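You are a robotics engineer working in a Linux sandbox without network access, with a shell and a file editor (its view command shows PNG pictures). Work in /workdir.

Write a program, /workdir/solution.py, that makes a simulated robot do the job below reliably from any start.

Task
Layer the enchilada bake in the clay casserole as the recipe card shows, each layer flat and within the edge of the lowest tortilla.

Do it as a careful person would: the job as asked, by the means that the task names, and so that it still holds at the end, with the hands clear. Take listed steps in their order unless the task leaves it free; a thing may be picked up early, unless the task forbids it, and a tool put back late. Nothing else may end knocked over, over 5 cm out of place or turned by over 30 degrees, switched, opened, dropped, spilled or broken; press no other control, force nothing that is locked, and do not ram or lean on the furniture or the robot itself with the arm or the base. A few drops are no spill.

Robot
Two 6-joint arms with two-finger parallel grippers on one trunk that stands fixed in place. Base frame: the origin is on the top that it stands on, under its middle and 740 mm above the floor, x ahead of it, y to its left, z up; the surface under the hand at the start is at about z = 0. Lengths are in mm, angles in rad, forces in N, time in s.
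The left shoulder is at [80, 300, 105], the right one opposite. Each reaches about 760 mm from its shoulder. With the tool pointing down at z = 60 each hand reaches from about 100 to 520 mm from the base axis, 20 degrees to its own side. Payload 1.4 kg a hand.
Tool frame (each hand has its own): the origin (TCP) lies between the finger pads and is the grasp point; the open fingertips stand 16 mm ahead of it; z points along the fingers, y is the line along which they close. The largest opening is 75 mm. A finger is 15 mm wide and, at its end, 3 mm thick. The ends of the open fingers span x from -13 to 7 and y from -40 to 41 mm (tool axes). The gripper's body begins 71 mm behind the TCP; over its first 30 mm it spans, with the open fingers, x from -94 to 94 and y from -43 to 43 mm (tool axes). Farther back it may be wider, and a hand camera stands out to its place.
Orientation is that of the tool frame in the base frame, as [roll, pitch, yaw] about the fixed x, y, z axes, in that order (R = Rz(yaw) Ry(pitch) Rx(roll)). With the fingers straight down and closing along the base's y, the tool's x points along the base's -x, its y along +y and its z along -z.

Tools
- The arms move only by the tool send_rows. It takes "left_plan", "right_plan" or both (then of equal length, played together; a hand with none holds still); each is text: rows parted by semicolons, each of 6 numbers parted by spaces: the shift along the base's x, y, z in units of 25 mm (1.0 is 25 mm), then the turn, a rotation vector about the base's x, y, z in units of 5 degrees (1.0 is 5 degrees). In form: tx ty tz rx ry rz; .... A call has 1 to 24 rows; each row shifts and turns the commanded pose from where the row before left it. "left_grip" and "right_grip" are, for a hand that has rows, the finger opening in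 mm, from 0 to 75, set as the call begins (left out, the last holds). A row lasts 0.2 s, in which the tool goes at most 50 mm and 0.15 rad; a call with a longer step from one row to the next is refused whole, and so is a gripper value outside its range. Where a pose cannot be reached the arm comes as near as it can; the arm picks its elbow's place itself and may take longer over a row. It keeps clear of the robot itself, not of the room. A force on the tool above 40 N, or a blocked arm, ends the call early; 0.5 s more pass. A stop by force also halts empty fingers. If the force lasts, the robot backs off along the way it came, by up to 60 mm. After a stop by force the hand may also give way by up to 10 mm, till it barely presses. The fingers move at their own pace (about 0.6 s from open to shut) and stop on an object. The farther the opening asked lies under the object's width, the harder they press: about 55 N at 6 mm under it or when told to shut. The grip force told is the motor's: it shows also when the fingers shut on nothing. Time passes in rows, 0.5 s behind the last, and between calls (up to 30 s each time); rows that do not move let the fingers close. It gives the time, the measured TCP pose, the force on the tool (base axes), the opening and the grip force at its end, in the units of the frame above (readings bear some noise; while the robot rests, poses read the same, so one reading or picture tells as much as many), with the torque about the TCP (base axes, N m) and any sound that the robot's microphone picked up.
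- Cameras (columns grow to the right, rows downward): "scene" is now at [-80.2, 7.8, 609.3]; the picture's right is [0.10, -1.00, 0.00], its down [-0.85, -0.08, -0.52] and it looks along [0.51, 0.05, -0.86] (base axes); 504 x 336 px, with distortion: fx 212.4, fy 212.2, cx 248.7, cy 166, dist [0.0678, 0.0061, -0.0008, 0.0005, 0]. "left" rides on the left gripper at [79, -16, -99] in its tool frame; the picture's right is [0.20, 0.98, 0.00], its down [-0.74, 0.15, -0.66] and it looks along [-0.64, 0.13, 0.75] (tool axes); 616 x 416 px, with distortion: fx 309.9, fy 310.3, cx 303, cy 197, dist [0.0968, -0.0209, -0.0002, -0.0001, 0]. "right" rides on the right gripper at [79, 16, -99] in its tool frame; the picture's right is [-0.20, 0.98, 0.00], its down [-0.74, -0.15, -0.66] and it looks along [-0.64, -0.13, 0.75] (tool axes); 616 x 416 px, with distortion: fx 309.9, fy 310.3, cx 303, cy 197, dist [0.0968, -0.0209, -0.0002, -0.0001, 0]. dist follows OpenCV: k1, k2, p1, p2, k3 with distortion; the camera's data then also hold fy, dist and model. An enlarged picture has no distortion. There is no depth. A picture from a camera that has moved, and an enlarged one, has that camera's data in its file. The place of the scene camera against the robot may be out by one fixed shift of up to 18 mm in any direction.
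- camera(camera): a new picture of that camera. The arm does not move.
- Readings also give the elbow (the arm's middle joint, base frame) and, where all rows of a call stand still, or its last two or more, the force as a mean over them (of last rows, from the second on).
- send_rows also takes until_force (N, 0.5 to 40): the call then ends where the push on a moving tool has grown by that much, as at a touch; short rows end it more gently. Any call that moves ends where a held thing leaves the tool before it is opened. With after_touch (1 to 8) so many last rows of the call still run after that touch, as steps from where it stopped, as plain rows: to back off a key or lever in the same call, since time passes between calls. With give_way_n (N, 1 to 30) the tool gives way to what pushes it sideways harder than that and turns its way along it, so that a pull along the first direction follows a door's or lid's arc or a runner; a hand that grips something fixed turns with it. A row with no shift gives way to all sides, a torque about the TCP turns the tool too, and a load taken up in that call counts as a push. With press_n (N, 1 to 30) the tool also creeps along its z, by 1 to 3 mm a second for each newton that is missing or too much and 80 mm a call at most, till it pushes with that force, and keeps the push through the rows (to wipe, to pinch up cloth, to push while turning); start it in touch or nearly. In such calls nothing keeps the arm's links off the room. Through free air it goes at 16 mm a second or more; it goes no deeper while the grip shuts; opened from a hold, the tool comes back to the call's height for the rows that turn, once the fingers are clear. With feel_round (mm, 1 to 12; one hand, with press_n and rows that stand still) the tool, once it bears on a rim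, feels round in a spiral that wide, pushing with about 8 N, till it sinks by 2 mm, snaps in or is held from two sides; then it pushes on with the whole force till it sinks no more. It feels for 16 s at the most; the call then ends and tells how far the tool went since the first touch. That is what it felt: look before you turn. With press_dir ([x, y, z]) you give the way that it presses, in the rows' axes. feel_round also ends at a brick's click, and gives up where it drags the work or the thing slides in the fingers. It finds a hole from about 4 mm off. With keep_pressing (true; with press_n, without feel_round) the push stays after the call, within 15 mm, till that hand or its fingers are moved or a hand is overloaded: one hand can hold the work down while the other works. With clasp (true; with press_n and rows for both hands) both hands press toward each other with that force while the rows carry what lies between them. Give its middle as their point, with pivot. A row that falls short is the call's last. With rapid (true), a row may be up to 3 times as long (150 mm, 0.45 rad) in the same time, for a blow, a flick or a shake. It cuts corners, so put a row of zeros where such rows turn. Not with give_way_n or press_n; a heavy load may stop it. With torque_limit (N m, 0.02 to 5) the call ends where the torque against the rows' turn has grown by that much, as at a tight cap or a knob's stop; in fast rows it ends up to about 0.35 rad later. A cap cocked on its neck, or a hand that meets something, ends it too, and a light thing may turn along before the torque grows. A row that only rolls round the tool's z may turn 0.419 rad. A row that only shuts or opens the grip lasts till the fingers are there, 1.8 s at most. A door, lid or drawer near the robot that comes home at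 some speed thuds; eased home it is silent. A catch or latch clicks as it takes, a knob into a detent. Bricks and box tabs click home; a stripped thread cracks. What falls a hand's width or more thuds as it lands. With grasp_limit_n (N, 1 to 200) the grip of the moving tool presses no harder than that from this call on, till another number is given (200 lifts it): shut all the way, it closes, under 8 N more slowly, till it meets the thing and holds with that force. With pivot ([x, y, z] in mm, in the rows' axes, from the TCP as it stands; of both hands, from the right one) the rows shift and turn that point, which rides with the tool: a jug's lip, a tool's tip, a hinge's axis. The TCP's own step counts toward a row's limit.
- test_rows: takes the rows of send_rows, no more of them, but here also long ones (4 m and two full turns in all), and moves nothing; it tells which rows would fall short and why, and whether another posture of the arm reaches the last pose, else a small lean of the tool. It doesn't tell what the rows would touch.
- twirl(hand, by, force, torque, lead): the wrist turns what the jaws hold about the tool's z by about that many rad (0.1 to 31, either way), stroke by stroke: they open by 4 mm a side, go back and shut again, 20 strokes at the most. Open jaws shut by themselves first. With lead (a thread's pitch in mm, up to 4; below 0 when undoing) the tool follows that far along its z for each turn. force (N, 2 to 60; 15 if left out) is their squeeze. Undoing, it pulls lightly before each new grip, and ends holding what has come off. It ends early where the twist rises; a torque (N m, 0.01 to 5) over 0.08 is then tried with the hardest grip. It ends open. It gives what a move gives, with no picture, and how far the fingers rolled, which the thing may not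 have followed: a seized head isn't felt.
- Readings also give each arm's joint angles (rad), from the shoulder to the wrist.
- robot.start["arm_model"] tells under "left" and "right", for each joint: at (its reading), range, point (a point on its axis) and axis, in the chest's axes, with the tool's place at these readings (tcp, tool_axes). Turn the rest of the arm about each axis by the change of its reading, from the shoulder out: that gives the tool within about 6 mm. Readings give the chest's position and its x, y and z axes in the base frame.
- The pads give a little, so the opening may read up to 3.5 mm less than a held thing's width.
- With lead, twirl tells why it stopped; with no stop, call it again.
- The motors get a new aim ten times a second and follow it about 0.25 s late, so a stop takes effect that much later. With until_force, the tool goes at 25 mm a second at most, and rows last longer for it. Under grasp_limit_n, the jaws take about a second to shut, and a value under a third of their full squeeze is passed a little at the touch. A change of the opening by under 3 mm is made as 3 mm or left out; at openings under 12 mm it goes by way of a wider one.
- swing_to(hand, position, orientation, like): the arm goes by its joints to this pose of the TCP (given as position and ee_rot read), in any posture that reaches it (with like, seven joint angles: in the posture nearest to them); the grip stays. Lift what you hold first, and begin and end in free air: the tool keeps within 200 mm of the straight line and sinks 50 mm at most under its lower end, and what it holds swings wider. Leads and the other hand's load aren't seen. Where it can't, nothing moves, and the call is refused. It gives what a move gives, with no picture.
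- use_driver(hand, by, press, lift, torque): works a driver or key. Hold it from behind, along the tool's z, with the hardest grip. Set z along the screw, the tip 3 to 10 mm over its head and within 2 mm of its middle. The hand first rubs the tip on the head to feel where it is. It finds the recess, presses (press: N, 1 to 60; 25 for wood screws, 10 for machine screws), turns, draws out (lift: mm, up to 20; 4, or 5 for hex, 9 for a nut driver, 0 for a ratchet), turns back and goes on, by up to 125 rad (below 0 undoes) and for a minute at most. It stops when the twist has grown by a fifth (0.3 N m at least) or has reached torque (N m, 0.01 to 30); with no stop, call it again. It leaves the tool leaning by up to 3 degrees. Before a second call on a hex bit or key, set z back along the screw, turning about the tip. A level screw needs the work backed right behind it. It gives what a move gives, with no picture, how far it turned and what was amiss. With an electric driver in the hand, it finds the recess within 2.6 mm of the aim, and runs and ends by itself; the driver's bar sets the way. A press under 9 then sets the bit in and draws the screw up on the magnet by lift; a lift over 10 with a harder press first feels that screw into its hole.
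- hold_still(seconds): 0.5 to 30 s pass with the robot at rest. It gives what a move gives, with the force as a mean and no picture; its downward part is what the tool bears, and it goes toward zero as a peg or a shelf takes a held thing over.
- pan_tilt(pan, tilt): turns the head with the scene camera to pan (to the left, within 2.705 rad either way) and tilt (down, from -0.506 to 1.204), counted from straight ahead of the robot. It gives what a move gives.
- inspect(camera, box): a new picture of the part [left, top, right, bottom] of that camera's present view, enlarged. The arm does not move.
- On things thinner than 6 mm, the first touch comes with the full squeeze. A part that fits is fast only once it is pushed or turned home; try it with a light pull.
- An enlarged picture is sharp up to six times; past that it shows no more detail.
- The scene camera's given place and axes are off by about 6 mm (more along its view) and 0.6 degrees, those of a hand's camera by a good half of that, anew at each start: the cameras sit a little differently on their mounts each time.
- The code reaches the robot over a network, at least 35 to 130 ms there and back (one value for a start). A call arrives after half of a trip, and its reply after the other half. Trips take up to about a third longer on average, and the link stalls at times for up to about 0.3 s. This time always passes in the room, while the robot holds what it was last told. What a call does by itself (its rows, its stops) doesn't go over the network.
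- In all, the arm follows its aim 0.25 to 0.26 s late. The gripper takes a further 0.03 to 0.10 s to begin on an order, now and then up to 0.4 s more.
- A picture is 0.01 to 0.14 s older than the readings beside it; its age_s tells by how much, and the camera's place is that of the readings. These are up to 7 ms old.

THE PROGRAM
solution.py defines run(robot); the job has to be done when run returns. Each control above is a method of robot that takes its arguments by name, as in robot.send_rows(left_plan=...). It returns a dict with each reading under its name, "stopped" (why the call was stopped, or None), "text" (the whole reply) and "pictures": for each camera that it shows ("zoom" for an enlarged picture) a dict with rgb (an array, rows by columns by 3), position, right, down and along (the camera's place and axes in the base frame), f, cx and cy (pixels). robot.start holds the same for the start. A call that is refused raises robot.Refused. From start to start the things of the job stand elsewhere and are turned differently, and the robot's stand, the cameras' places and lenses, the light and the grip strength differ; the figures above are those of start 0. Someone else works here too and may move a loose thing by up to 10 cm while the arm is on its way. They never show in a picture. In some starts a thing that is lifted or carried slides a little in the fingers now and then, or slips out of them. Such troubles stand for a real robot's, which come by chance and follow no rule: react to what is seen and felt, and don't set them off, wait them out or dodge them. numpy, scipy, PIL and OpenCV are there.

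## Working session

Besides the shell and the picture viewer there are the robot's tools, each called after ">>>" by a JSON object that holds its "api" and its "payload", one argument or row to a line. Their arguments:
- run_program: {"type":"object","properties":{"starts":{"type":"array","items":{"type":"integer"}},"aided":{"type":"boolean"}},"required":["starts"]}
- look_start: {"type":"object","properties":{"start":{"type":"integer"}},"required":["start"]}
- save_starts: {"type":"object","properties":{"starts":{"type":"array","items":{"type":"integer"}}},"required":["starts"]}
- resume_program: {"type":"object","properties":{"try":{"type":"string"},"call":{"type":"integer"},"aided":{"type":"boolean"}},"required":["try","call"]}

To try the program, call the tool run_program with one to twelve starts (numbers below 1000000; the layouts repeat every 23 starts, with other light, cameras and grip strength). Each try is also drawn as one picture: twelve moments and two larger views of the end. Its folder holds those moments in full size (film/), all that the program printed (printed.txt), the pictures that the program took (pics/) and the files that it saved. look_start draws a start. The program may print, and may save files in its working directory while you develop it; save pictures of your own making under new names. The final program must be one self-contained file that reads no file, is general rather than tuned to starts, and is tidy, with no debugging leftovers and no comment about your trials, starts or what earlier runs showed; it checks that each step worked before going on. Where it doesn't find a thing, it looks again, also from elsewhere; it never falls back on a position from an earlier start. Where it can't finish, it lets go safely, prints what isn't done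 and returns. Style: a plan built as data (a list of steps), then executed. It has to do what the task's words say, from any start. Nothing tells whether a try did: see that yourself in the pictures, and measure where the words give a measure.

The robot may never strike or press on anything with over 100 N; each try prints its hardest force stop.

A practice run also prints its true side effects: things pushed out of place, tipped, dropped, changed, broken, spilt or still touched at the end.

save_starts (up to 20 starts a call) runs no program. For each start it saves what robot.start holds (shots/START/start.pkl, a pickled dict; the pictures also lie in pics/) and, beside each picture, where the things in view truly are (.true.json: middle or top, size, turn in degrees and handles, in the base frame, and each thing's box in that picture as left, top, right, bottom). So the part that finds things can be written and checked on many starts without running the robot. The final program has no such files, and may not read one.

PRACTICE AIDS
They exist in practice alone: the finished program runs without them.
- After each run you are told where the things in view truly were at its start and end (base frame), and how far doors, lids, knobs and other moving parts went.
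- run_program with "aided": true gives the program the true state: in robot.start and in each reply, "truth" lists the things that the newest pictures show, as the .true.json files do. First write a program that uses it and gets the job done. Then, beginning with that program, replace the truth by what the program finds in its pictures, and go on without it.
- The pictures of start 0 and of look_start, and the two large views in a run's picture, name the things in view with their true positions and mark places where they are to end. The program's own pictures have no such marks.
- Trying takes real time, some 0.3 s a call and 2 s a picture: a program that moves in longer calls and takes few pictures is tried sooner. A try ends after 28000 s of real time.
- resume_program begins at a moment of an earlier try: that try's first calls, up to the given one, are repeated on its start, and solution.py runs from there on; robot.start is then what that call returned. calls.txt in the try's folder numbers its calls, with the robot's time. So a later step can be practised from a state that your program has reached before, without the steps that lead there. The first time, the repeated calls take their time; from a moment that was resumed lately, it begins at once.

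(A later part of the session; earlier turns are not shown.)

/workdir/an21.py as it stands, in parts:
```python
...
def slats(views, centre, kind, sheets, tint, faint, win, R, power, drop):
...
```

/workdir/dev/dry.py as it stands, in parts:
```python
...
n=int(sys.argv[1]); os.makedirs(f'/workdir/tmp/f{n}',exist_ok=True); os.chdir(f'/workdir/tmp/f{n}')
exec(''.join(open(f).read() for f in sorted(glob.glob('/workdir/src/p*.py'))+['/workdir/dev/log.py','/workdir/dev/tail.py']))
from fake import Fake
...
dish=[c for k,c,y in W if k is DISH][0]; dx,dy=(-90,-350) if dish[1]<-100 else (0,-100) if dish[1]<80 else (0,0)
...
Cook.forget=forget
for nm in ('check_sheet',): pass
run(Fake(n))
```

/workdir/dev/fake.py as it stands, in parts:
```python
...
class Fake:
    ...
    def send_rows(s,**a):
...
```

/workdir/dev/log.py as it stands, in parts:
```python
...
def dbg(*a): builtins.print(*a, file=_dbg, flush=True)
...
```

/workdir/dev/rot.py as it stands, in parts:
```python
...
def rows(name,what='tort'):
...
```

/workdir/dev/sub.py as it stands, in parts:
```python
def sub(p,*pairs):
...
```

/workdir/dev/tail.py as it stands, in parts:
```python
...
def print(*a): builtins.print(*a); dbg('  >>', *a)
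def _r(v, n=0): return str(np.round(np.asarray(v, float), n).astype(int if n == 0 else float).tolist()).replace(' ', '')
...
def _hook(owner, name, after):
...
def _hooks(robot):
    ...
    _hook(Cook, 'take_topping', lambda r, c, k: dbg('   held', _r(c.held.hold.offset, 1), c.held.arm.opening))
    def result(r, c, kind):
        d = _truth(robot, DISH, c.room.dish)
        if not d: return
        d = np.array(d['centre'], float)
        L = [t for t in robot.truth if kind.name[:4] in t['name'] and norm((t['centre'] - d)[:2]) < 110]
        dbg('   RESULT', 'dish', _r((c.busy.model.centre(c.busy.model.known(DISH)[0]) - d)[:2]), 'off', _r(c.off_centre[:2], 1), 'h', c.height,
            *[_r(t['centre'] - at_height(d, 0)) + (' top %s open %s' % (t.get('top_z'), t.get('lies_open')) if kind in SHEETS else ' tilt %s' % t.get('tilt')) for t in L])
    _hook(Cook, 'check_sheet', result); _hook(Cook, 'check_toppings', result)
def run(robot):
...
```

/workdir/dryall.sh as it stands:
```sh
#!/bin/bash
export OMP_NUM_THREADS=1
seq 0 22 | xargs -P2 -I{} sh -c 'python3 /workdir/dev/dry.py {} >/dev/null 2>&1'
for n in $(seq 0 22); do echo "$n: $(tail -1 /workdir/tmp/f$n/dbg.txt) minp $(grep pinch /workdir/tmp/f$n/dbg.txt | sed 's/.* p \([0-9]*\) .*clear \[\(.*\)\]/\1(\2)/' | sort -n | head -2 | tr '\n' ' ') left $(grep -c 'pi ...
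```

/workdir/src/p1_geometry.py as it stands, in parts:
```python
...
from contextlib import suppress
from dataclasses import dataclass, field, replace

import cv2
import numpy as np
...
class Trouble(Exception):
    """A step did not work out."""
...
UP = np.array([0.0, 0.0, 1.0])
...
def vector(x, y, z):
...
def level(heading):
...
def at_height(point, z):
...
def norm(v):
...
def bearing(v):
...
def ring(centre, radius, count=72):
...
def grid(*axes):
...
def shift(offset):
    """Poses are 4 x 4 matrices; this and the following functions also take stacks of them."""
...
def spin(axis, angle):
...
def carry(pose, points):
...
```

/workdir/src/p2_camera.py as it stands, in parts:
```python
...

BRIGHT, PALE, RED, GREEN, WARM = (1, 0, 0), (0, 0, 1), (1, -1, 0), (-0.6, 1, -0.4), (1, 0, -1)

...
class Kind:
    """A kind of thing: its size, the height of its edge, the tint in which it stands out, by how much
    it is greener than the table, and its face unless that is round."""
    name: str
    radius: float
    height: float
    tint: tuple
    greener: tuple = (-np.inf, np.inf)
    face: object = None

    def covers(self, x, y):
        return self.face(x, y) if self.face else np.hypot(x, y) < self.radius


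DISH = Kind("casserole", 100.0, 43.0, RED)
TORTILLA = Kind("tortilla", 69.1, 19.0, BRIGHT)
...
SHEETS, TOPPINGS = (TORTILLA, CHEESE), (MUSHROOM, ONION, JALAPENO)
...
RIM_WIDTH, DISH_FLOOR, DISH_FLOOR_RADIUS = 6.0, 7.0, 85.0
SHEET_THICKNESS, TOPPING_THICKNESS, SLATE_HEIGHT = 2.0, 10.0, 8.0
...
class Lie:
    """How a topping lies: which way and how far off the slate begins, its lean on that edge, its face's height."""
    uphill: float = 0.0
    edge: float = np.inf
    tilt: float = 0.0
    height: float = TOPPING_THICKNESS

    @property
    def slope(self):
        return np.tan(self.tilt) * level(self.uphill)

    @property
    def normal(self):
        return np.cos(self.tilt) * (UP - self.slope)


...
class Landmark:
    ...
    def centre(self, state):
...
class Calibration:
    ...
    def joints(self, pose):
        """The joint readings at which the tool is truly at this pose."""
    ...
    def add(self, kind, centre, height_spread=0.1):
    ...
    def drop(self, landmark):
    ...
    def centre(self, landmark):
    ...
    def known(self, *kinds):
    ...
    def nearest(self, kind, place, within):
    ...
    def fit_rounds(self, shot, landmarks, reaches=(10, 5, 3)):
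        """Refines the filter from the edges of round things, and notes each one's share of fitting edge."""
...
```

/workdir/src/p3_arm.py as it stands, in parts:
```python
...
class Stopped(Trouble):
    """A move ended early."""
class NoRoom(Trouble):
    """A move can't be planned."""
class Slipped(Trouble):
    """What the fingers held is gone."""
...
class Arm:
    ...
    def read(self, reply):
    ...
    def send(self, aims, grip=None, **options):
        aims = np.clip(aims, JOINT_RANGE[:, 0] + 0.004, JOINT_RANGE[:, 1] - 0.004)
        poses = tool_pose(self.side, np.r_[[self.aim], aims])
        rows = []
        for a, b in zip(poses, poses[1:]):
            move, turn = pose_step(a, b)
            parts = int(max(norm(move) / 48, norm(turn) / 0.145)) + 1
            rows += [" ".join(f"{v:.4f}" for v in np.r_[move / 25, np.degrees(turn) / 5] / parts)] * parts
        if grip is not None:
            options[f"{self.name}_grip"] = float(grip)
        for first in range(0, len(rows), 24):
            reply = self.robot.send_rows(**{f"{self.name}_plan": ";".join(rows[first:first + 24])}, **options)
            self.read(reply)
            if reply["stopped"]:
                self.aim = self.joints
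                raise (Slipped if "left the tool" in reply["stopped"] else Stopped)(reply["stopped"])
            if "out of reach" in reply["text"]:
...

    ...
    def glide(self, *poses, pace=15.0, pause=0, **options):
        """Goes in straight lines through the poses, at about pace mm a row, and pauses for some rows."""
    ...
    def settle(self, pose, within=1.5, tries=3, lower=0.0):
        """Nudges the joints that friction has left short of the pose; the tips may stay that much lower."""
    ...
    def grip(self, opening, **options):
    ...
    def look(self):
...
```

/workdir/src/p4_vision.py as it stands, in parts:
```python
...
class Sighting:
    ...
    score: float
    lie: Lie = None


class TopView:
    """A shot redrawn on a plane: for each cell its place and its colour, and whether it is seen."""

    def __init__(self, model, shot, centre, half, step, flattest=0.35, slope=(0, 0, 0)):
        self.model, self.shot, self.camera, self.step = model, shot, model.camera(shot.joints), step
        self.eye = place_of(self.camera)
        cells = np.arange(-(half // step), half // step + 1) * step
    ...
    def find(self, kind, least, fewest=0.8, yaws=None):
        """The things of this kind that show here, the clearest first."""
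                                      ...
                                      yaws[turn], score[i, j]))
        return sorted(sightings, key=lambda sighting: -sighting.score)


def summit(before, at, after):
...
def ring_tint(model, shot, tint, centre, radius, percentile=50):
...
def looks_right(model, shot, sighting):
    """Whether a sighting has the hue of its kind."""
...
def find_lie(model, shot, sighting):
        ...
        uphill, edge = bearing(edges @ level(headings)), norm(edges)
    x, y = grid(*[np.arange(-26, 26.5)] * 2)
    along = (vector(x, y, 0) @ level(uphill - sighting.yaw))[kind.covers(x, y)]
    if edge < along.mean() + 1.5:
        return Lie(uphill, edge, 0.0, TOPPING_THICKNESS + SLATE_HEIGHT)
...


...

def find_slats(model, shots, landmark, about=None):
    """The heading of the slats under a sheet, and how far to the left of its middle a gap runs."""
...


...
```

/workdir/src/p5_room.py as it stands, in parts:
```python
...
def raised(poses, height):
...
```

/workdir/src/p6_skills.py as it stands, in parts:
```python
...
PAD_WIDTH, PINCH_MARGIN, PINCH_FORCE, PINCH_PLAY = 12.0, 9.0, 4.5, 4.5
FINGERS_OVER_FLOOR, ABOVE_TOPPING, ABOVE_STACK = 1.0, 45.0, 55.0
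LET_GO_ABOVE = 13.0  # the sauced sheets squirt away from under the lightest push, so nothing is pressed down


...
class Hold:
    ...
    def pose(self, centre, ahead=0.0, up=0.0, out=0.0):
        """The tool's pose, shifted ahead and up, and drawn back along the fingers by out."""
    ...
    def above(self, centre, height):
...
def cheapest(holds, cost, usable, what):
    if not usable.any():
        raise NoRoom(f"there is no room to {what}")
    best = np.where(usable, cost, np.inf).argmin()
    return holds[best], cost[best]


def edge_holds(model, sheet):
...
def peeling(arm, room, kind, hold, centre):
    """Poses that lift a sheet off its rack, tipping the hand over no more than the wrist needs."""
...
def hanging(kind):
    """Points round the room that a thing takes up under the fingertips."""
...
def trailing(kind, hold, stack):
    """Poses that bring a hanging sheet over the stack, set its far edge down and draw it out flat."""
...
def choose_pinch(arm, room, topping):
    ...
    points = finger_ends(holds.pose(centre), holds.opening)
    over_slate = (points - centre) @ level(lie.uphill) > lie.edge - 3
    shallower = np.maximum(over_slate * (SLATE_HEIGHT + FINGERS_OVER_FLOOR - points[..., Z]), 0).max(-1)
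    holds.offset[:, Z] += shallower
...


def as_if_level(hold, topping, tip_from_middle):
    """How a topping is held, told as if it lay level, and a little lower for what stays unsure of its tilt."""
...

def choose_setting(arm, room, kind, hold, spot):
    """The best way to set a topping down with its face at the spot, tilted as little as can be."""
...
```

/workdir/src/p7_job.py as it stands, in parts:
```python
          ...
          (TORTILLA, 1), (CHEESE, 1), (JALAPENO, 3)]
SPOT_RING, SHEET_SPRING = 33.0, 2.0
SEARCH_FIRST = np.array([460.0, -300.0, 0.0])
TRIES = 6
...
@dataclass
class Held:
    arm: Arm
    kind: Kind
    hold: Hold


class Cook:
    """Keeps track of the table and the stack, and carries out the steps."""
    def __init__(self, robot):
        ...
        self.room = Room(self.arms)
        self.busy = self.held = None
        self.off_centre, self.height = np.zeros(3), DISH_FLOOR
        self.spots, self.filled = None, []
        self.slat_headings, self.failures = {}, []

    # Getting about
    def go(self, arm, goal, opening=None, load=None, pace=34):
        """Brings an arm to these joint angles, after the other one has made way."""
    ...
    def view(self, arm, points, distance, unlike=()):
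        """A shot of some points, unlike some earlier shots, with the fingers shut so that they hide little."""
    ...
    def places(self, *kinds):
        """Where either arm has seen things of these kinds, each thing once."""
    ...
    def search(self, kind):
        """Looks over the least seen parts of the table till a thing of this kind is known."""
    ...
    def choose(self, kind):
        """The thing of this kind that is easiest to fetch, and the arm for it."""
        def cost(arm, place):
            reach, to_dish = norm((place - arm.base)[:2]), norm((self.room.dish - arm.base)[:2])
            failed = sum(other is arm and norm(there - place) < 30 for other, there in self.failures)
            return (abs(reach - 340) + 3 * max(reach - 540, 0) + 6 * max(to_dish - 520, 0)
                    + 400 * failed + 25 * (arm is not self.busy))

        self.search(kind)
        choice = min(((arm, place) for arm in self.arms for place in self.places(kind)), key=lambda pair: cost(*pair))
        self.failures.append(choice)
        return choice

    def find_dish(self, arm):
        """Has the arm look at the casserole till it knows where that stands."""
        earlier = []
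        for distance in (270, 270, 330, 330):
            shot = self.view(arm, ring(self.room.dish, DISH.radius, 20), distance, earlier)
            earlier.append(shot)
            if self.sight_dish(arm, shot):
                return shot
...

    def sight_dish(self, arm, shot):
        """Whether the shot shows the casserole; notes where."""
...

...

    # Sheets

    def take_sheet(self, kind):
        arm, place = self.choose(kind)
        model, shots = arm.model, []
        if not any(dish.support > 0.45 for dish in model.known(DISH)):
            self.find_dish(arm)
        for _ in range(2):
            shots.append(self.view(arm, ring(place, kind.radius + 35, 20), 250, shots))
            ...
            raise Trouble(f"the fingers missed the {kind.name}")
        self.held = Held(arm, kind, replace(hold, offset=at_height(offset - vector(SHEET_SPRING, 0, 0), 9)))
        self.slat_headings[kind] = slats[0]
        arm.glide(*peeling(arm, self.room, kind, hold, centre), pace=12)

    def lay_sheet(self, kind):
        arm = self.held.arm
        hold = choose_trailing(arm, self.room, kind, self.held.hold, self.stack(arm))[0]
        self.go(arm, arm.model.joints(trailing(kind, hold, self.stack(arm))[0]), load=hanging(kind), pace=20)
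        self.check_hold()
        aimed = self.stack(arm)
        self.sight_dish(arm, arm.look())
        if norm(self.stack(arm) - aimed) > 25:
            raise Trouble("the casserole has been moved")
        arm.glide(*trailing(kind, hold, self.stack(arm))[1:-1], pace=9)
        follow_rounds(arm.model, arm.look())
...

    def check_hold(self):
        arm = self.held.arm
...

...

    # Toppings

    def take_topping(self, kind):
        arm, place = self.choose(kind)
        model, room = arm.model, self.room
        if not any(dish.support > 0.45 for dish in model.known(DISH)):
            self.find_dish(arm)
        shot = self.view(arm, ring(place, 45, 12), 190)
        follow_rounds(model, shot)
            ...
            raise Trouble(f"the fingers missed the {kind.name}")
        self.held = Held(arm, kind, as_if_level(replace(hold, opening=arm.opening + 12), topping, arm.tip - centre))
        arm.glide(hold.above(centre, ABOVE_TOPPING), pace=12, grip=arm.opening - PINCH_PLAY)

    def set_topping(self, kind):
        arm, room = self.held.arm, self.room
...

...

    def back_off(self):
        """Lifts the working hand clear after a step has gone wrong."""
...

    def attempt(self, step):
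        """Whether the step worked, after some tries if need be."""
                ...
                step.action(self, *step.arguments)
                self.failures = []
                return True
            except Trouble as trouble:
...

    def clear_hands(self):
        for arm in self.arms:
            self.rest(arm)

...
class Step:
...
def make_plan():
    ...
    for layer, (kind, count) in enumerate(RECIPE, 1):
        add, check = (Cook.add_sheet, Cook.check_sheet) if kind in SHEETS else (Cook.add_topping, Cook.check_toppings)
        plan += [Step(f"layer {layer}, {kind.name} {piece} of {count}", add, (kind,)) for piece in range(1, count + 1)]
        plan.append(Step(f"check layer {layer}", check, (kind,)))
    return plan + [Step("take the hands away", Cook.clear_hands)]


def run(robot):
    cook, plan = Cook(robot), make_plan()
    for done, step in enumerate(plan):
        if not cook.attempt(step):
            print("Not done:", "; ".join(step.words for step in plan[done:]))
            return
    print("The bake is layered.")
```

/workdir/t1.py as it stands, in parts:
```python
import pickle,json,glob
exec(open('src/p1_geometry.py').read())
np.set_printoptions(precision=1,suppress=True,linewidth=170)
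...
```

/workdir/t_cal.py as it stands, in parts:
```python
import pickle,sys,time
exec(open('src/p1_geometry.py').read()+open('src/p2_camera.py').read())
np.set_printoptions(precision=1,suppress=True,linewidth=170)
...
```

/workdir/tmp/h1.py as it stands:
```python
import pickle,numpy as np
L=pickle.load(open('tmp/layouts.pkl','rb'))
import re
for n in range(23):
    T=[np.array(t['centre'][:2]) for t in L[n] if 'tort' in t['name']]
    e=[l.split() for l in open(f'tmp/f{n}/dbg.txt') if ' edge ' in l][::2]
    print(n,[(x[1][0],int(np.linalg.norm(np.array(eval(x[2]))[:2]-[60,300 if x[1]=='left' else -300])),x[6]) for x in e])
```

```bash
cd /workdir && rm -rf old/src_ctx9 && cp -r src old/src_ctx9 && python3 - <<'E'
import sys; sys.path.insert(0,'dev')
from sub import sub
sub('p2_camera.py',
('''    height: float
    tint: tuple
''','''    height: float
    tint: tuple = field(compare=False)
'''),
('''    """How a topping lies: which way and how far off the slate begins, its lean on that edge, its face's height."""
    uphill: float = 0.0
    edge: float = np.inf
    tilt: float = 0.0
    height: float = TOPPING_THICKNESS
''','''    """How a topping lies: which way and how far off a step such as the slate begins, its lean on that
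    edge, and the heights of its face and of the step."""
    uphill: float = 0.0
    edge: float = np.inf
    tilt: float = 0.0
    height: float = TOPPING_THICKNESS
    step: float = SLATE_HEIGHT
'''))
sub('p3_arm.py',
('''            reply = self.robot.send_rows(**{f"{self.name}_plan": ";".join(rows[first:first + 24])}, **options)
''','''            options[f"{self.name}_plan"] = ";".join(rows[first:first + 24])
            try:
                reply = self.robot.send_rows(**options)
            except self.robot.Refused as refusal:
                self.aim = self.joints
                raise Stopped(refusal) from refusal
'''))
sub('p4_vision.py',
('''def find_slats(''','''def sheet_on_top(model, shot, kind, dish, stack):
    """Whether the stack's top has the colour of this kind of sheet, judged against the casserole's rim."""
    rim = ring_tint(model, shot, RED, dish, DISH.radius - RIM_WIDTH / 2)
    top = np.median([ring_tint(model, shot, RED, stack, radius) for radius in (12, 22, 32, 42)])
    return 0.1 < rim - top < 0.38 if kind is TORTILLA else rim - top > 0.32


def sight_on_cheese(model, shot, kind, stack):
    """The toppings of a kind that lie in the casserole, where they are bluer or darker than the cheese."""
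    top = stack + TOPPING_THICKNESS * UP
    kind = replace(kind, tint=(0, -2, 2.5) if kind.face else (-1, 0, 0))
    cheese = min(ring_tint(model, shot, BLUE, top, radius, 25) for radius in (10, 25, 40))
    sightings = []
    for sighting in TopView(model, shot, top, 120, 1.5).find(kind, 0.36 if kind.face else 0.42):
        bluer = ring_tint(model, shot, BLUE, sighting.centre, 7) - cheese
        if (norm(sighting.centre - top) < DISH_FLOOR_RADIUS and looks_right(model, shot, sighting)
                and (bluer > 0.09 or not kind.face) and all(norm(s.centre - sighting.centre) > 22 for s in sightings)):
            sightings.append(replace(sighting, lie=Lie(edge=-np.inf, height=top[Z], step=stack[Z] + 2)))
    return sightings


def find_slats('''),
('''        return sorted(sightings, key=lambda sighting: -sighting.score)

''','''        return sorted(sightings, key=lambda sighting: -sighting.score)

'''),
('''    lie: Lie = None


class TopView''','''    lie: Lie = None

    def points(self):
        """Points all over the thing's face."""
        x, y = grid(*[np.arange(-26, 26.5)] * 2)
        return carry(shift(self.centre) @ spin(Z, self.yaw), vector(x, y, 0)[self.kind.covers(x, y)])


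class TopView'''),
('''    x, y = grid(*[np.arange(-26, 26.5)] * 2)
    along = (vector(x, y, 0) @ level(uphill - sighting.yaw))[kind.covers(x, y)]
''','''    along = (sighting.points() - sighting.centre) @ level(uphill)
'''))
sub('p2_camera.py',('''BRIGHT, PALE, RED, GREEN, WARM = (1, 0, 0), (0, 0, 1), (1, -1, 0), (-0.6, 1, -0.4), (1, 0, -1)''',
'''BRIGHT, PALE = (1, 0, 0), (0, 0, 1)
RED, GREEN, BLUE, WARM = (1, -1, 0), (-0.6, 1, -0.4), (0, -1, 1), (1, 0, -1)'''))
sub('p6_skills.py',
('''    over_slate = (points - centre) @ level(lie.uphill) > lie.edge - 3
    shallower = np.maximum(over_slate * (SLATE_HEIGHT + FINGERS_OVER_FLOOR - points[..., Z]), 0).max(-1)''',
'''    over_step = (points - centre) @ level(lie.uphill) > lie.edge - 3
    shallower = np.maximum(over_step * (lie.step + FINGERS_OVER_FLOOR - points[..., Z]), 0).max(-1)'''),
('''def choose_setting(''','''def free_spots(heading, laid):
    """Where the next topping may go, from the stack's middle: a triangle's corners, else where most room is left."""
    spots = np.r_[SPOT_RING * level(heading + np.radians([0, 120, 240])), ring(np.zeros(3), SPOT_RING + 9, 18)]
    gaps = norm(spots[:, None] - np.reshape(laid, (-1, 3))).min(1, initial=np.inf)
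    return spots[:3][gaps[:3] > 45] if gaps[:3].max() > 45 else spots[[gaps.argmax()]]


def choose_setting('''),
('''FINGERS_OVER_FLOOR, ABOVE_TOPPING, ABOVE_STACK = 1.0, 45.0, 55.0
''','''FINGERS_OVER_FLOOR, ABOVE_TOPPING, ABOVE_STACK = 1.0, 45.0, 55.0
SPOT_RING, SHEET_SPRING = 33.0, 2.0
'''))
s=open('src/p7_job.py').read()
a=s.index('    def check_hold(self):'); b=s.index('    # Toppings')
s=s[:a]+'''    def sight_sheet(self, kind, shot):
        """Notes whether the sheet lies on top; the lowest one sets the middle for all the others."""
        model, stack = self.busy.model, self.stack(self.busy)
        if not sheet_on_top(model, shot, kind, self.room.dish, stack):
            return
        self.laid = [np.zeros(3)]
        if self.height == DISH_FLOOR:
            sheet = model.add(replace(kind, tint=(0, 1, 0)), stack + SHEET_THICKNESS * UP)
            model.fit_rounds(shot, [sheet], (28, 20, 12, 6, 3))
            if sheet.support > 0.5:
                self.off_centre += at_height(model.centre(sheet) - self.stack(self.busy), 0)
            model.drop(sheet)

'''+s[b:]
a=s.index('    def set_topping(self'); b=s.index('    def back_off(self')
s=s[:a]+'''    def lay_topping(self, kind):
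        arm, room, options = self.held.arm, self.room, []
        if self.spot_heading is None:
            self.spot_heading = bearing(arm.base - room.dish)
        for spot in free_spots(self.spot_heading, self.laid):
            face = self.stack(arm) + spot + TOPPING_THICKNESS * UP
            with suppress(NoRoom):
                options.append((*choose_setting(arm, room, kind, self.held.hold, face), spot, face))
        if not options:
            raise NoRoom(f"there is no room to set the {kind.name} down")
        hold, _, spot, face = min(options, key=lambda option: option[1])
        face = face + self.bring(hold.above(face, ABOVE_STACK), 26)
        arm.glide(hold.pose(face), pace=9)
        arm.settle(hold.pose(face), 4, 1)
        self.release(hold.opening, spot)
        arm.glide(hold.above(face, ABOVE_STACK), pace=12)

    def sight_toppings(self, kind, shot):
        """Notes the toppings that lie on the stack; one that reaches over its edge is to be fetched again."""
        model, stack = self.busy.model, self.stack(self.busy)
        for sighting in sight_on_cheese(model, shot, kind, stack):
            spot = at_height(sighting.centre - stack, 0)
            if norm((sighting.points() - stack)[:, :2]).max() < TORTILLA.radius + 1:
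                self.laid += [spot] * all(norm(spot - other) > 22 for other in self.laid)
            elif model.nearest(kind, sighting.centre, 22) is None:
                stray = model.add(sighting.kind, sighting.centre, 1.0)
                stray.yaw, stray.lie = sighting.yaw, sighting.lie

    # Layers

    def sight_layer(self, kind, count):
        """Looks at the stack from up to three sides, till that many pieces of the top layer are known."""
        sight = self.sight_sheet if kind in SHEETS else self.sight_toppings
        for _ in range(3):
            if len(self.laid) < count:
                sight(kind, self.find_dish(self.busy))
        self.dropped = False

    def add_piece(self, kind, count):
        """Adds a piece to the top layer, unless that has come to this count by a drop."""
        if self.dropped:
            self.sight_layer(kind, count)
        if len(self.laid) < count:
            take, lay = (self.take_sheet, self.lay_sheet) if kind in SHEETS else (self.take_topping, self.lay_topping)
            if not self.held:
                take(kind)
            lay(kind)

    def check_layer(self, kind, count):
        """Counts the top layer's pieces anew, and makes up for a missing topping."""
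        if not self.held:
            self.laid = []
            self.sight_layer(kind, count)
        seen = len(self.laid)
        if seen < count:
            if kind in TOPPINGS:
                self.add_piece(kind, count)
            raise Trouble(f"{seen} of {count} showed on the stack")
        self.height += SHEET_THICKNESS if kind in SHEETS else TOPPING_THICKNESS
        self.laid = []

    # Troubles and the end

'''+s[b:]
open('src/p7_job.py','w').write(s)
sub('p7_job.py',
('''SPOT_RING, SHEET_SPRING = 33.0, 2.0
''',''),
('''class Held:
    arm: Arm
    kind: Kind
    hold: Hold
''','''class Held:
    """What a hand holds, how, and the poses by which it was lifted."""
    arm: Arm
    kind: Kind
    hold: Hold
    lift: list
'''),
('''        self.busy = self.held = None
        self.off_centre, self.height = np.zeros(3), DISH_FLOOR
        self.spots, self.filled = None, []
        self.slat_headings, self.failures = {}, []
''','''        self.busy = self.held = self.spot_heading = None
        self.off_centre, self.height = np.zeros(3), DISH_FLOOR
        self.laid, self.dropped = [], False  # where the top layer's pieces lie, from the stack's middle
        self.slat_headings = {}
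        self.tried, self.dish_shots = [], []  # both within the present step
'''),
('''        """The thing of this kind that is easiest to fetch, and the arm for it."""
        def cost(arm, place):
            reach, to_dish = norm((place - arm.base)[:2]), norm((self.room.dish - arm.base)[:2])
            failed = sum(other is arm and norm(there - place) < 30 for other, there in self.failures)
            return (abs(reach - 340) + 3 * max(reach - 540, 0) + 6 * max(to_dish - 520, 0)
                    + 400 * failed + 25 * (arm is not self.busy))

        self.search(kind)
        choice = min(((arm, place) for arm in self.arms for place in self.places(kind)), key=lambda pair: cost(*pair))
        self.failures.append(choice)
        return choice
''','''        """The thing of this kind to fetch next, and the arm for it, which is shown the casserole if need be.

        A sheet close to a shoulder is held steeply and may turn in the fingers, so it serves as the lowest.
        """
        def cost(arm, place):
            reach, to_dish = norm((place - arm.base)[:2]), norm((self.room.dish - arm.base)[:2])
            failed = sum(other is arm and norm(there - place) < 30 for other, there in self.tried)
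            astray = norm((place - self.room.dish)[:2]) < DISH.radius
            return (abs(reach - (150 if self.height == DISH_FLOOR else 340)) + 3 * max(reach - 540, 0)
                    + 6 * max(to_dish - 520, 0) + 400 * failed - 300 * astray + 25 * (arm is not self.busy))

        self.search(kind)
        arm, place = min(product(self.arms, self.places(kind)), key=lambda pair: cost(*pair))
        self.tried.append((arm, place))
        if not any(dish.support > 0.45 for dish in arm.model.known(DISH)):
            self.find_dish(arm)
        return arm, place
'''),
('''        earlier = []
        for distance in (270, 270, 330, 330):
            shot = self.view(arm, ring(self.room.dish, DISH.radius, 20), distance, earlier)
            earlier.append(shot)
''','''        for distance in (270, 270, 330, 330):
            shot = self.view(arm, ring(self.room.dish, DISH.radius, 20), distance, self.dish_shots[-4:])
            self.dish_shots.append(shot)
'''),
('''    # Sheets

    def take_sheet(self, kind):
        arm, place = self.choose(kind)
        model, shots = arm.model, []
        if not any(dish.support > 0.45 for dish in model.known(DISH)):
            self.find_dish(arm)
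''','''    # Holding

    def check_hold(self):
        arm = self.held.arm
        if arm.opening < SHEET_THICKNESS / 3 or arm.squeeze < 1:
            raise Slipped(f"the {self.held.kind.name} has slipped from the fingers")

    def bring(self, pose, pace):
        """Carries what is held to a pose over the stack, and tells by how much a new look there shifts the stack."""
        arm = self.held.arm
        aimed = self.stack(arm)
        self.go(arm, arm.model.joints(pose), load=hanging(self.held.kind), pace=pace)
        self.check_hold()
        self.sight_dish(arm, arm.look())
        if norm(self.stack(arm) - aimed) > 25:
            raise Trouble("the casserole has been moved")
        return self.stack(arm) - aimed

    def release(self, opening, spot):
        self.check_hold()
        self.held.arm.grip(opening)
        self.held = None
        self.laid.append(spot)

    # Sheets

    def take_sheet(self, kind):
        arm, place = self.choose(kind)
        model, shots = arm.model, []
'''),
('''        self.held = Held(arm, kind, replace(hold, offset=at_height(offset - vector(SHEET_SPRING, 0, 0), 9)))
        self.slat_headings[kind] = slats[0]
        arm.glide(*peeling(arm, self.room, kind, hold, centre), pace=12)
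''','''        self.slat_headings[kind] = slats[0]
        lift = [hold.pose(centre), *peeling(arm, self.room, kind, hold, centre)]
        self.held = Held(arm, kind, replace(hold, offset=at_height(offset - vector(SHEET_SPRING, 0, 0), 9)), lift)
        arm.glide(*lift[1:], pace=12)
'''),
('''        self.go(arm, arm.model.joints(trailing(kind, hold, self.stack(arm))[0]), load=hanging(kind), pace=20)
        self.check_hold()
        aimed = self.stack(arm)
        self.sight_dish(arm, arm.look())
        if norm(self.stack(arm) - aimed) > 25:
            raise Trouble("the casserole has been moved")
''','''        self.bring(trailing(kind, hold, self.stack(arm))[0], 20)
'''),
('''        self.check_hold()
        arm.grip(12)
        self.held = None
''','''        self.release(12, np.zeros(3))
'''),
('''        model, room = arm.model, self.room
        if not any(dish.support > 0.45 for dish in model.known(DISH)):
            self.find_dish(arm)
''','''        model, room = arm.model, self.room
'''),
('''        self.held = Held(arm, kind, as_if_level(replace(hold, opening=arm.opening + 12), topping, arm.tip - centre))
        arm.glide(hold.above(centre, ABOVE_TOPPING), pace=12, grip=arm.opening - PINCH_PLAY)
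''','''        lift = [hold.pose(centre), hold.above(centre, ABOVE_TOPPING)]
        hold = as_if_level(replace(hold, opening=arm.opening + 12), topping, arm.tip - centre)
        self.held = Held(arm, kind, hold, lift)
        arm.glide(lift[1], pace=12, grip=arm.opening - PINCH_PLAY)
'''),
('''                self.failures = []
                return True''','''                self.tried, self.dish_shots = [], []
                return True'''),
('''                    self.held = None
                with suppress''','''                    self.held, self.dropped = None, True
                with suppress'''),
('''    def clear_hands(self):
''','''    def put_back(self):
        """Sets down whatever is still held, where it was taken from."""
        if self.held:
            arm, lift = self.held.arm, self.held.lift
            self.go(arm, arm.model.joints(lift[-1]), load=hanging(self.held.kind), pace=20)
            arm.glide(*raised(np.array(lift[::-1]), 3), pace=9)
            arm.grip(arm.opening + 12)
            self.held = None
            arm.glide(lift[0] @ shift([0, 0, -40]), pace=10)

    def clear_hands(self):
'''),
('''        add, check = (Cook.add_sheet, Cook.check_sheet) if kind in SHEETS else (Cook.add_topping, Cook.check_toppings)
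        plan += [Step(f"layer {layer}, {kind.name} {piece} of {count}", add, (kind,)) for piece in range(1, count + 1)]
        plan.append(Step(f"check layer {layer}", check, (kind,)))
    return plan + [Step("take the hands away", Cook.clear_hands)]
''','''        for piece in range(1, count + 1):
            plan.append(Step(f"layer {layer}, {kind.name} {piece} of {count}", Cook.add_piece, (kind, piece)))
        plan.append(Step(f"check layer {layer}", Cook.check_layer, (kind, count)))
    return plan


LEAVING = [Step("let go", Cook.put_back), Step("take the hands away", Cook.clear_hands)]
'''),
('''    for done, step in enumerate(plan):
        if not cook.attempt(step):
            print("Not done:", "; ".join(step.words for step in plan[done:]))
            return
    print("The bake is layered.")''','''    while plan and cook.attempt(plan[0]):
        plan.pop(0)
    plan += [step for step in LEAVING if not cook.attempt(step)]
    print("Not done: " + "; ".join(step.words for step in plan) if plan else "The bake is layered.")'''))
sub('p1_geometry.py',('from dataclasses import dataclass, field, replace\n','from dataclasses import dataclass, field, replace\nfrom itertools import product\n'))
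sub('p6_skills.py',('''        if not usable.any():
            break
        hold = holds[usable.argmax()]
        poses.append(options[usable.argmax()])
    return poses
''','''        if not usable.any():
            break
        hold = holds[usable.argmax()]
        poses.append(options[usable.argmax()])
    return poses or [hold.pose(centre, up=20)]
'''))
sub('dev/tail.py',("_hook(Cook, 'check_sheet', result); _hook(Cook, 'check_toppings', result)","""_hook(Cook, 'check_layer', result)
    _hook(Cook, 'sight_layer', lambda r, c, *a: dbg('   laid', *[_r(p[:2]) for p in c.laid], 'views', len(c.dish_shots), 'strays', len(c.places(*TOPPINGS)) and sum(norm((p - c.room.dish)[:2]) < 100 for p in c.places(*TOPPINGS))))"""),
("def result(r, c, kind):","def result(r, c, kind, n):"))
sub('dev/dry.py',("for nm in ('check_sheet',): pass","Cook.sight_sheet=Cook.sight_toppings=lambda c,k,s: setattr(c,'laid',[0,0,0])"))
E
cat dev/fake.py | head -30; time ./dryall.sh; python3 tmp/h1.py
```

```text
"""Kinematic stand-in for the robot, for catching errors in planning code."""
import pickle,sys,json,glob,os,numpy as np
from scipy.spatial.transform import Rotation
class Fake:
    class Refused(Exception): pass
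    def __init__(s,n):
        s.start=pickle.load(open(f'/workdir/shots/{n}/start.pkl','rb')); T=[]
        for f in glob.glob(f'/workdir/shots/{n}/pics/*.true.json'):
            for t in json.load(open(f))['things']:
                if not any(o['name']==t['name'] and o['centre']==t['centre'] for o in T): T.append(t)
        s.start['truth']=T; s.r={k:v for k,v in s.start.items() if k!='pictures'}; s.r['text']=''; s.r['stopped']=None
    def send_rows(s,**a):
        for h in ('left','right'):
            if h+'_plan' not in a: continue
            p=np.array(s.r[h+'_position'],float);R=Rotation.from_euler('xyz',s.r[h+'_ee_rot'])
            for row in a[h+'_plan'].split(';'):
                v=np.array(row.split(),float); p=p+v[:3]*25; R=Rotation.from_rotvec(v[3:]*5,degrees=True)*R; s.r['time']+=.2
            s.r[h+'_position']=p; s.r[h+'_ee_rot']=R.as_euler('xyz'); s.r['time']+=.6
            s.r[h+"_gripper_force"]=5
            if h+"_grip" in a: s.r[h+"_gripper_width"]=a[h+"_grip"] or ("grasp_limit_n" in a)*(25 if a.get("grasp_limit_n",200)<50 else 2)
        return dict(s.r)
    def camera(s,camera): return dict(stopped=None,text='',pictures={camera:dict(s.start['pictures'][camera],rgb=np.full((416,616,3),128,np.uint8))},truth=s.start['truth'])
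    def inspect(s,camera,box): return s.camera('left')
0: end 118.40000000000065 calls 88 pics 25 cpu 2 minp  left 0
      1 TypeError: 'int' object is not subscriptable
1: end 122.4000000000007 calls 88 pics 25 cpu 2 minp  left 0
      1 TypeError: 'int' object is not subscriptable
2: end 118.20000000000064 calls 88 pics 25 cpu 2 minp  left 0
      1 TypeError: 'int' object is not subscriptable
3: end 125.40000000000067 calls 92 pics 25 cpu 2 minp  left 0
      1 TypeError: 'int' object is not subscriptable
4: end 114.40000000000057 calls 89 pics 25 cpu 2 minp  left 0
      1 TypeError: 'int' object is not subscriptable
5: end 120.60000000000068 calls 88 pics 25 cpu 2 minp  left 0
      1 TypeError: 'int' object is not subscriptable
6: end 114.40000000000057 calls 89 pics 25 cpu 2 minp  left 0
      1 TypeError: 'int' object is not subscriptable
7: end 116.00000000000058 calls 90 pics 25 cpu 2 minp  left 0
      1 TypeError: 'int' object is not subscriptable
8: end 119.80000000000067 calls 88 pics 25 cpu 2 minp  left 0
      1 TypeError: 'int' object is not subscriptable
9: end 120.60000000000066 calls 89 pics 25 cpu 2 minp  left 0
      1 TypeError: 'int' object is not subscriptable
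10: end 119.40000000000067 calls 87 pics 25 cpu 2 minp  left 0
      1 TypeError: 'int' object is not subscriptable
11: end 114.20000000000059 calls 88 pics 25 cpu 2 minp  left 0
      1 TypeError: 'int' object is not subscriptable
12: end 122.00000000000067 calls 90 pics 25 cpu 2 minp  left 0
      1 TypeError: 'int' object is not subscriptable
13: end 123.80000000000071 calls 89 pics 25 cpu 2 minp  left 0
      1 TypeError: 'int' object is not subscriptable
14: end 123.20000000000071 calls 88 pics 25 cpu 2 minp  left 0
      1 TypeError: 'int' object is not subscriptable
15: end 114.40000000000057 calls 89 pics 25 cpu 2 minp  left 0
      1 TypeError: 'int' object is not subscriptable
16: end 115.00000000000058 calls 89 pics 25 cpu 2 minp  left 0
      1 TypeError: 'int' object is not subscriptable
17: end 121.00000000000068 calls 88 pics 25 cpu 2 minp  left 0
      1 TypeError: 'int' object is not subscriptable
18: end 114.20000000000057 calls 89 pics 25 cpu 2 minp  left 0
      1 TypeError: 'int' object is not subscriptable
19: end 121.2000000000007 calls 87 pics 25 cpu 2 minp  left 0
      1 TypeError: 'int' object is not subscriptable
20: end 115.40000000000057 calls 90 pics 25 cpu 2 minp  left 0
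      1 TypeError: 'int' object is not subscriptable
21: end 121.20000000000068 calls 88 pics 25 cpu 2 minp  left 0
      1 TypeError: 'int' object is not subscriptable
22: end 119.60000000000066 calls 88 pics 25 cpu 2 minp  left 0
      1 TypeError: 'int' object is not subscriptable
0 [('l', 207, '69')]
1 [('l', 221, '69')]
2 [('l', 194, '69')]
3 [('r', 368, '57')]
4 [('l', 239, '65')]
5 [('l', 184, '57')]
6 [('l', 228, '69')]
7 [('l', 237, '65')]
8 [('l', 212, '69')]
9 [('l', 231, '61')]
10 [('l', 172, '69')]
11 [('l', 237, '57')]
12 [('l', 236, '69')]
13 [('l', 159, '69')]
14 [('l', 196, '69')]
15 [('l', 236, '69')]
16 [('l', 225, '69')]
17 [('l', 214, '69')]
18 [('l', 231, '69')]
19 [('l', 172, '69')]
20 [('l', 222, '69')]
21 [('l', 180, '69')]
22 [('l', 185, '69')]
real	0m25.477s
user	0m43.697s
sys	0m4.617s
```

```bash
cd /workdir && sed -i "s/setattr(c,'laid',\[0,0,0\])/setattr(c,'laid',[UP]*3)/" dev/dry.py && ./dryall.sh | cut -c1-110; python3 tmp/h1.py | tr -d "'(,[" | paste - - | cut -c1-150
```

```text
0: end 707.8000000000212 calls 473 pics 95 cpu 17 minp 44(14) 64(30)  left 0
1: end 741.0000000000275 calls 470 pics 96 cpu 21 minp 48(17) 56(35)  left 0
2: end 738.6000000000269 calls 488 pics 99 cpu 19 minp 45(16) 45(9)  left 1
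3: end 810.0000000000385 calls 539 pics 112 cpu 22 minp 42(8) 52(29)  left 0
4: end 754.0000000000299 calls 500 pics 99 cpu 19 minp 42(8) 56(22)  left 1
5: end 724.4000000000243 calls 478 pics 94 cpu 16 minp 64(28) 68(7)  left 0
6: end 724.8000000000237 calls 483 pics 97 cpu 18 minp 60(39) 68(18)  left 0
7: end 762.0000000000307 calls 499 pics 102 cpu 18 minp 42(10) 48(20)  left 1
8: end 736.6000000000262 calls 483 pics 94 cpu 20 minp 60(25) 60(26)  left 0
9: end 754.4000000000284 calls 500 pics 100 cpu 18 minp 44(13) 46(18)  left 1
10: end 749.8000000000287 calls 484 pics 97 cpu 20 minp 52(24) 60(23)  left 1
11: end 840.6000000000422 calls 547 pics 114 cpu 20 minp 68(48) 72(22)  left 2
12: end 788.8000000000346 calls 525 pics 107 cpu 20 minp 56(19) 56(20)  left 1
13: end 737.6000000000264 calls 479 pics 98 cpu 20 minp 52(26) 56(32)  left 1
14: end 736.2000000000265 calls 480 pics 93 cpu 18 minp 42(4) 64(20)  left 0
15: end 703.6000000000199 calls 474 pics 97 cpu 19 minp 50(25) 60(29)  left 1
16: end 716.8000000000227 calls 484 pics 95 cpu 17 minp 45(16) 60(37)  left 0
17: end 725.0000000000248 calls 464 pics 93 cpu 18 minp 52(24) 60(41)  left 0
18: end 745.4000000000268 calls 499 pics 102 cpu 19 minp 60(26) 60(26)  left 1
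19: end 741.4000000000284 calls 489 pics 99 cpu 19 minp 56(26) 56(36)  left 0
20: end 733.400000000025 calls 495 pics 99 cpu 18 minp 52(29) 56(18)  left 1
21: end 778.800000000033 calls 507 pics 105 cpu 20 minp 45(18) 56(36)  left 1
22: end 771.000000000032 calls 496 pics 98 cpu 18 minp 56(23) 60(32)  left 1
0 l 207 69) l 311 57) l 376 57)]	1 l 221 69) l 359 57) l 233 69)]
2 l 194 69) l 364 57) l 303 57)]	3 r 368 57) r 506 57) r 530 57)]
4 l 239 65) l 307 57) l 401 57)]	5 l 184 57) l 354 57) l 300 57)]
6 l 228 69) l 321 57) l 396 57)]	7 l 237 65) l 332 57) l 405 57)]
8 l 212 69) l 367 57) l 262 57)]	9 l 231 61) l 326 57) l 399 57)]
10 l 172 69) l 306 57) l 185 69)]	11 l 237 57) l 304 57) l 399 57)]
12 l 236 69) l 391 57) l 284 57)]	13 l 159 69) l 323 57) l 245 57)]
14 l 196 69) l 331 57) l 207 69)]	15 l 236 69) l 301 57) l 397 57)]
16 l 225 69) l 299 57) l 389 57)]	17 l 214 69) l 300 57) l 381 57)]
18 l 231 69) l 326 57) l 399 57)]	19 l 172 69) l 321 57) l 216 65)]
20 l 222 69) l 315 57) l 389 57)]	21 l 180 69) l 350 57) l 296 57)]
22 l 185 69) l 348 57) l 260 57)]	
```

```bash
cd /workdir && cat dev/rot.py; python3 dev/rot.py tort 020 021 2>&1 | cut -c1-150 | awk 'NR<=70'
```

```text
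exec(open('/workdir/dev/rp.py').read())
def rows(name,what='tort'):
    r=Run(name); N=pickle.load(open(r.dir+'/notes.pkl','rb')); out=[]
    E=[n for n in N if n[0]=='choose_edge' and what in n[2]]
    for e in E:
        tr=next((n for n in N if n[0]=='choose_trailing' and n[1]>e[1] and n[2]==e[2] and n[4]['opening']>0 and n[4]['offset'][1]!=0),None)
        if not tr: continue
        ks=[k for k,x in enumerate(r.snaps) if x['i']>=e[1] and x['step']==e[2]]
        kt=[k for k in ks if r.snaps[k]['fn'][0]=='take_sheet']; kl=[k for k in ks if r.snaps[k]['fn'][0]=='lay_sheet']
        if len(kt)!=2 or len(kl)<2: continue
        def sheet(T,p): 
            L=[t for t in T if what in t['name'] and norm((t['centre']-p)[:2])<90]
            return max(L,key=lambda t:t['centre'][2]) if L else None
        def turn(t,hd,hang=False):
            oc=(np.array(t['own_corners'])-t['centre'])@spin(Z,hd)[:3,:3]
            if hang: oc=np.c_[-oc[:,2],oc[:,1]]
            z=oc[:,0]+1j*oc[:,1]; s=np.sign(np.angle(z[1]/z[0]))
            return np.degrees(np.angle((z*np.exp(-1j*s*np.pi/2*np.arange(4))).sum()))
        h0,h1=e[4]['heading'],tr[4]['heading']; res=[]
        arm=r.arms(kt[0])[e[3]]; p0=arm.tip+50*level(h0)
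        t0=sheet(r.truth(kt[0]),p0); t1=sheet(r.truth(kt[1]),p0)
        a0=turn(t0,h0); w=lambda a:(a-a0+180)%360-180
        lift=r.calls[r.snaps[kt[1]]['i']+1][3]; j=r.snaps[kt[1]]['i']+1
        while 'grip' not in ''.join(r.calls[j+1][1]) and j<r.snaps[kt[1]]['i']+1: j+=1
        t2=sheet(r.calls[j][3]['truth'],p0-20*level(h0))
        ah=r.arms(kl[0])[e[3]]; t3=sheet(r.truth(kl[0]),ah.tip); am=r.arms(kl[1])[e[3]]; t4=sheet(r.truth(kl[1]),am.tip+50*level(h1))
        if not(t0 and t1 and t2 and t3 and t4): continue
        out.append(dict(run=name,tag=e[2],arm=e[3],pitch=np.degrees(e[4]['pitch']),roll=int(np.sign(e[4]['roll'])),aside=tr[4]['offset'][1],along=tr[4]['offset'][0],mesh=a0,hd=np.degrees(h0),hd1=np.degrees(h1),p1=np.degrees(tr[4]['pitch']),
            grip=w(turn(t1,h0)),lift=w(turn(t2,h0,True)),hover=w(turn(t3,h1,True)),mid=w(turn(t4,h1)),w=r.snaps[kl[0]]['w'],place=p0,k=(kt,kl)))
    return out
if __name__=='__main__':
    R=[x for p in sys.argv[2:] for d in sorted(glob.glob(f'/workdir/runs/{p}_start*')) for x in rows(os.path.basename(d),sys.argv[1])]
    pickle.dump(R,open('/workdir/tmp/rot.pkl','wb'))
    for x in sorted(R,key=lambda x:(x['pitch']>60,x['roll'],x['aside'])):
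        print('%-11s L%s %s p%.0f r%+d aside %3.0f al %3.0f mesh %4.0f hd %3.0f | grip %3.0f lift %3.0f hover %3.0f mid %3.0f'%(x['run'].replace('_start',':'),x['tag'][6],x['arm'][0],x['pitch'],x['roll'],x['aside'],x['along'],x['mesh'],x['hd'],x['grip'],x['lift'],x['hover'],x['mid']))
020:21      L1 l p57 r-1 aside -11 al -48 mesh   27 hd 345 | grip  -0 lift  -3 hover  -1 mid   2
021:26      L1 r p57 r-1 aside -10 al -54 mesh  -39 hd  35 | grip   0 lift  -4 hover  -3 mid   2
020:26      L7 r p57 r-1 aside  -7 al -47 mesh  -39 hd  35 | grip   0 lift  -1 hover  -1 mid  -0
021:2       L1 l p57 r-1 aside  -6 al -52 mesh   22 hd 355 | grip  -0 lift   5 hover   3 mid   3
020:30      L1 l p57 r-1 aside  -4 al -47 mesh   -6 hd 350 | grip  -2 lift  -7 hover  -3 mid  -4
021:14      L1 l p57 r-1 aside  -4 al -51 mesh   20 hd  10 | grip   1 lift  -2 hover  -0 mid   1
021:3       L1 r p57 r-1 aside  -4 al -52 mesh  -44 hd  40 | grip  -1 lift  -4 hover  -1 mid  -1
021:11      L1 l p57 r-1 aside  -3 al -50 mesh   -6 hd   5 | grip  -1 lift  -5 hover  -3 mid  -1
020:11      L1 l p57 r-1 aside  -3 al -48 mesh   -6 hd   5 | grip  -2 lift  -7 hover  -4 mid  -4
021:11      L1 l p57 r-1 aside  -3 al -51 mesh   19 hd  10 | grip   0 lift  -1 hover  -1 mid   1
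020:20      L1 l p57 r-1 aside  -2 al -49 mesh   -8 hd 350 | grip  -1 lift  -5 hover  -2 mid  -3
020:14      L1 l p57 r-1 aside  -2 al -49 mesh   20 hd  10 | grip  -0 lift   5 hover   2 mid   3
021:8       L1 l p57 r-1 aside  -2 al -49 mesh   18 hd 355 | grip   1 lift   3 hover   2 mid   2
021:9       L1 l p57 r-1 aside  -2 al -51 mesh   -8 hd 355 | grip  -3 lift  -6 hover  -2 mid  -5
020:30      L4 l p57 r-1 aside  -2 al -47 mesh   19 hd 355 | grip   0 lift   3 hover   2 mid   3
021:3       L1 r p57 r-1 aside  -2 al -50 mesh  -45 hd  10 | grip  -0 lift  -4 hover  -3 mid  -2
020:15      L4 l p57 r-1 aside  -1 al -50 mesh   18 hd   5 | grip   1 lift  -0 hover   1 mid   1
020:9       L4 l p57 r-1 aside  -1 al -48 mesh   18 hd   0 | grip  -3 lift  -3 hover  -0 mid  -2
020:16      L4 l p57 r-1 aside  -1 al -49 mesh   -9 hd   5 | grip  -1 lift  -5 hover  -4 mid  -2
020:11      L4 l p57 r-1 aside  -1 al -48 mesh   19 hd  10 | grip  -1 lift  -0 hover   1 mid  -1
021:26      L1 r p57 r-1 aside  -0 al -51 mesh  -45 hd  10 | grip  -5 lift  -7 hover  -2 mid  -4
020:20      L4 l p57 r-1 aside  -0 al -49 mesh   18 hd 355 | grip   0 lift   5 hover   4 mid   1
020:16      L1 l p57 r-1 aside  -0 al -50 mesh   17 hd  10 | grip  -1 lift   1 hover   1 mid  -0
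021:9       L1 l p57 r-1 aside   0 al -50 mesh   17 hd   0 | grip  -0 lift   6 hover   6 mid   2
020:31      L1 l p57 r-1 aside   0 al -50 mesh   18 hd 355 | grip  -1 lift   2 hover   1 mid   1
020:22      L1 l p57 r-1 aside   1 al -47 mesh   16 hd   5 | grip  -0 lift   4 hover   3 mid   3
020:21      L4 l p57 r-1 aside   2 al -49 mesh   -9 hd 350 | grip  -2 lift  -4 hover  -3 mid  -3
021:3       L1 r p57 r-1 aside   3 al -52 mesh   17 hd  10 | grip  -1 lift  -0 hover  -1 mid  -1
020:26      L1 r p57 r-1 aside   4 al -49 mesh  -50 hd  15 | grip   2 lift   4 hover   3 mid   5
020:25      L1 l p57 r-1 aside   4 al -49 mesh   17 hd   0 | grip   0 lift   6 hover   4 mid   0
020:9       L1 l p57 r-1 aside   4 al -47 mesh  -13 hd   0 | grip  -3 lift  -2 hover  -0 mid  -2
021:8       L1 l p57 r-1 aside   4 al -52 mesh  -13 hd 355 | grip  -2 lift  -1 hover   0 mid  -3
020:31      L4 l p57 r-1 aside   5 al -50 mesh  -13 hd 355 | grip  -3 lift  -3 hover  -2 mid  -4
021:15      L1 l p57 r-1 aside   5 al -51 mesh  -13 hd   5 | grip  -3 lift  -4 hover  -1 mid  -3
020:15      L1 l p57 r-1 aside   5 al -49 mesh  -13 hd   5 | grip  -2 lift  -3 hover  -0 mid  -2
021:26      L1 r p57 r-1 aside   6 al -50 mesh   17 hd  10 | grip  -0 lift   1 hover  -0 mid   0
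020:25      L4 l p57 r-1 aside   8 al -51 mesh  -14 hd   0 | grip   0 lift   5 hover   7 mid   7
021:2       L1 l p57 r-1 aside   8 al -52 mesh  -14 hd   0 | grip  -0 lift   6 hover   6 mid   3
020:22      L4 l p57 r-1 aside   9 al -49 mesh  -15 hd   5 | grip  -2 lift  -0 hover   1 mid  -0
020:26      L4 l p57 r+1 aside   6 al -47 mesh   12 hd  15 | grip   1 lift   7 hover   8 mid   4
021:15      L1 l p57 r+1 aside   9 al -49 mesh    8 hd  15 | grip   2 lift   9 hover   7 mid   4
020:16      L7 l p69 r-1 aside  -4 al -40 mesh  -50 hd  15 | grip  -2 lift  -6 hover  -6 mid  -7
020:31      L7 l p69 r-1 aside  -4 al -45 mesh  -44 hd 355 | grip  -4 lift -17 hover -16 mid -17
020:9       L7 l p69 r-1 aside  -3 al -49 mesh  -44 hd   0 | grip  -1 lift -11 hover -11 mid -11
020:30      L7 l p61 r-1 aside   1 al -48 mesh  -48 hd   0 | grip  -0 lift  -5 hover  -3 mid  -4
021:15      L1 l p69 r-1 aside   2 al -49 mesh  -49 hd  10 | grip   0 lift  -8 hover  -8 mid  -7
020:20      L7 l p69 r-1 aside   3 al -49 mesh  -49 hd   0 | grip  -0 lift  -9 hover  -7 mid -11
020:15      L7 l p69 r-1 aside   4 al -49 mesh  -49 hd  10 | grip  -1 lift  -7 hover  -6 mid  -7
021:14      L1 l p65 r-1 aside   4 al -49 mesh  138 hd 190 | grip  -2 lift -14 hover -16 mid -19
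020:14      L7 l p65 r-1 aside  11 al -48 mesh  133 hd 195 | grip  -1 lift   2 hover   3 mid   2
021:14      L1 l p61 r+1 aside -10 al -54 mesh  169 hd 190 | grip   1 lift  -2 hover   1 mid   1
021:8       L1 l p69 r+1 aside  -7 al -51 mesh  146 hd 165 | grip  -1 lift -12 hover -12 mid -11
021:11      L1 l p69 r+1 aside  -3 al -51 mesh  -48 hd  15 | grip  -1 lift -11 hover -10 mid  -8
020:14      L4 l p65 r+1 aside  -2 al -50 mesh  164 hd 195 | grip   2 lift   1 hover   1 mid   4
020:11      L7 l p61 r+1 aside  -2 al -51 mesh  -53 hd  20 | grip   4 lift   1 hover   0 mid  -3
021:2       L1 l p69 r+1 aside  -0 al -51 mesh  140 hd 175 | grip   3 lift  -5 hover  -6 mid  -7
020:25      L7 l p69 r+1 aside   0 al -51 mesh  140 hd 175 | grip  -2 lift -12 hover -13 mid -17
020:21      L7 l p65 r+1 aside   2 al -52 mesh  139 hd 170 | grip  -2 lift  -7 hover  -8 mid -12
021:9       L1 l p69 r+1 aside   5 al -51 mesh  135 hd 180 | grip   3 lift   6 hover   6 mid   5
020:22      L7 l p69 r+1 aside   7 al -49 mesh  134 hd 185 | grip   3 lift   3 hover   6 mid   5
```

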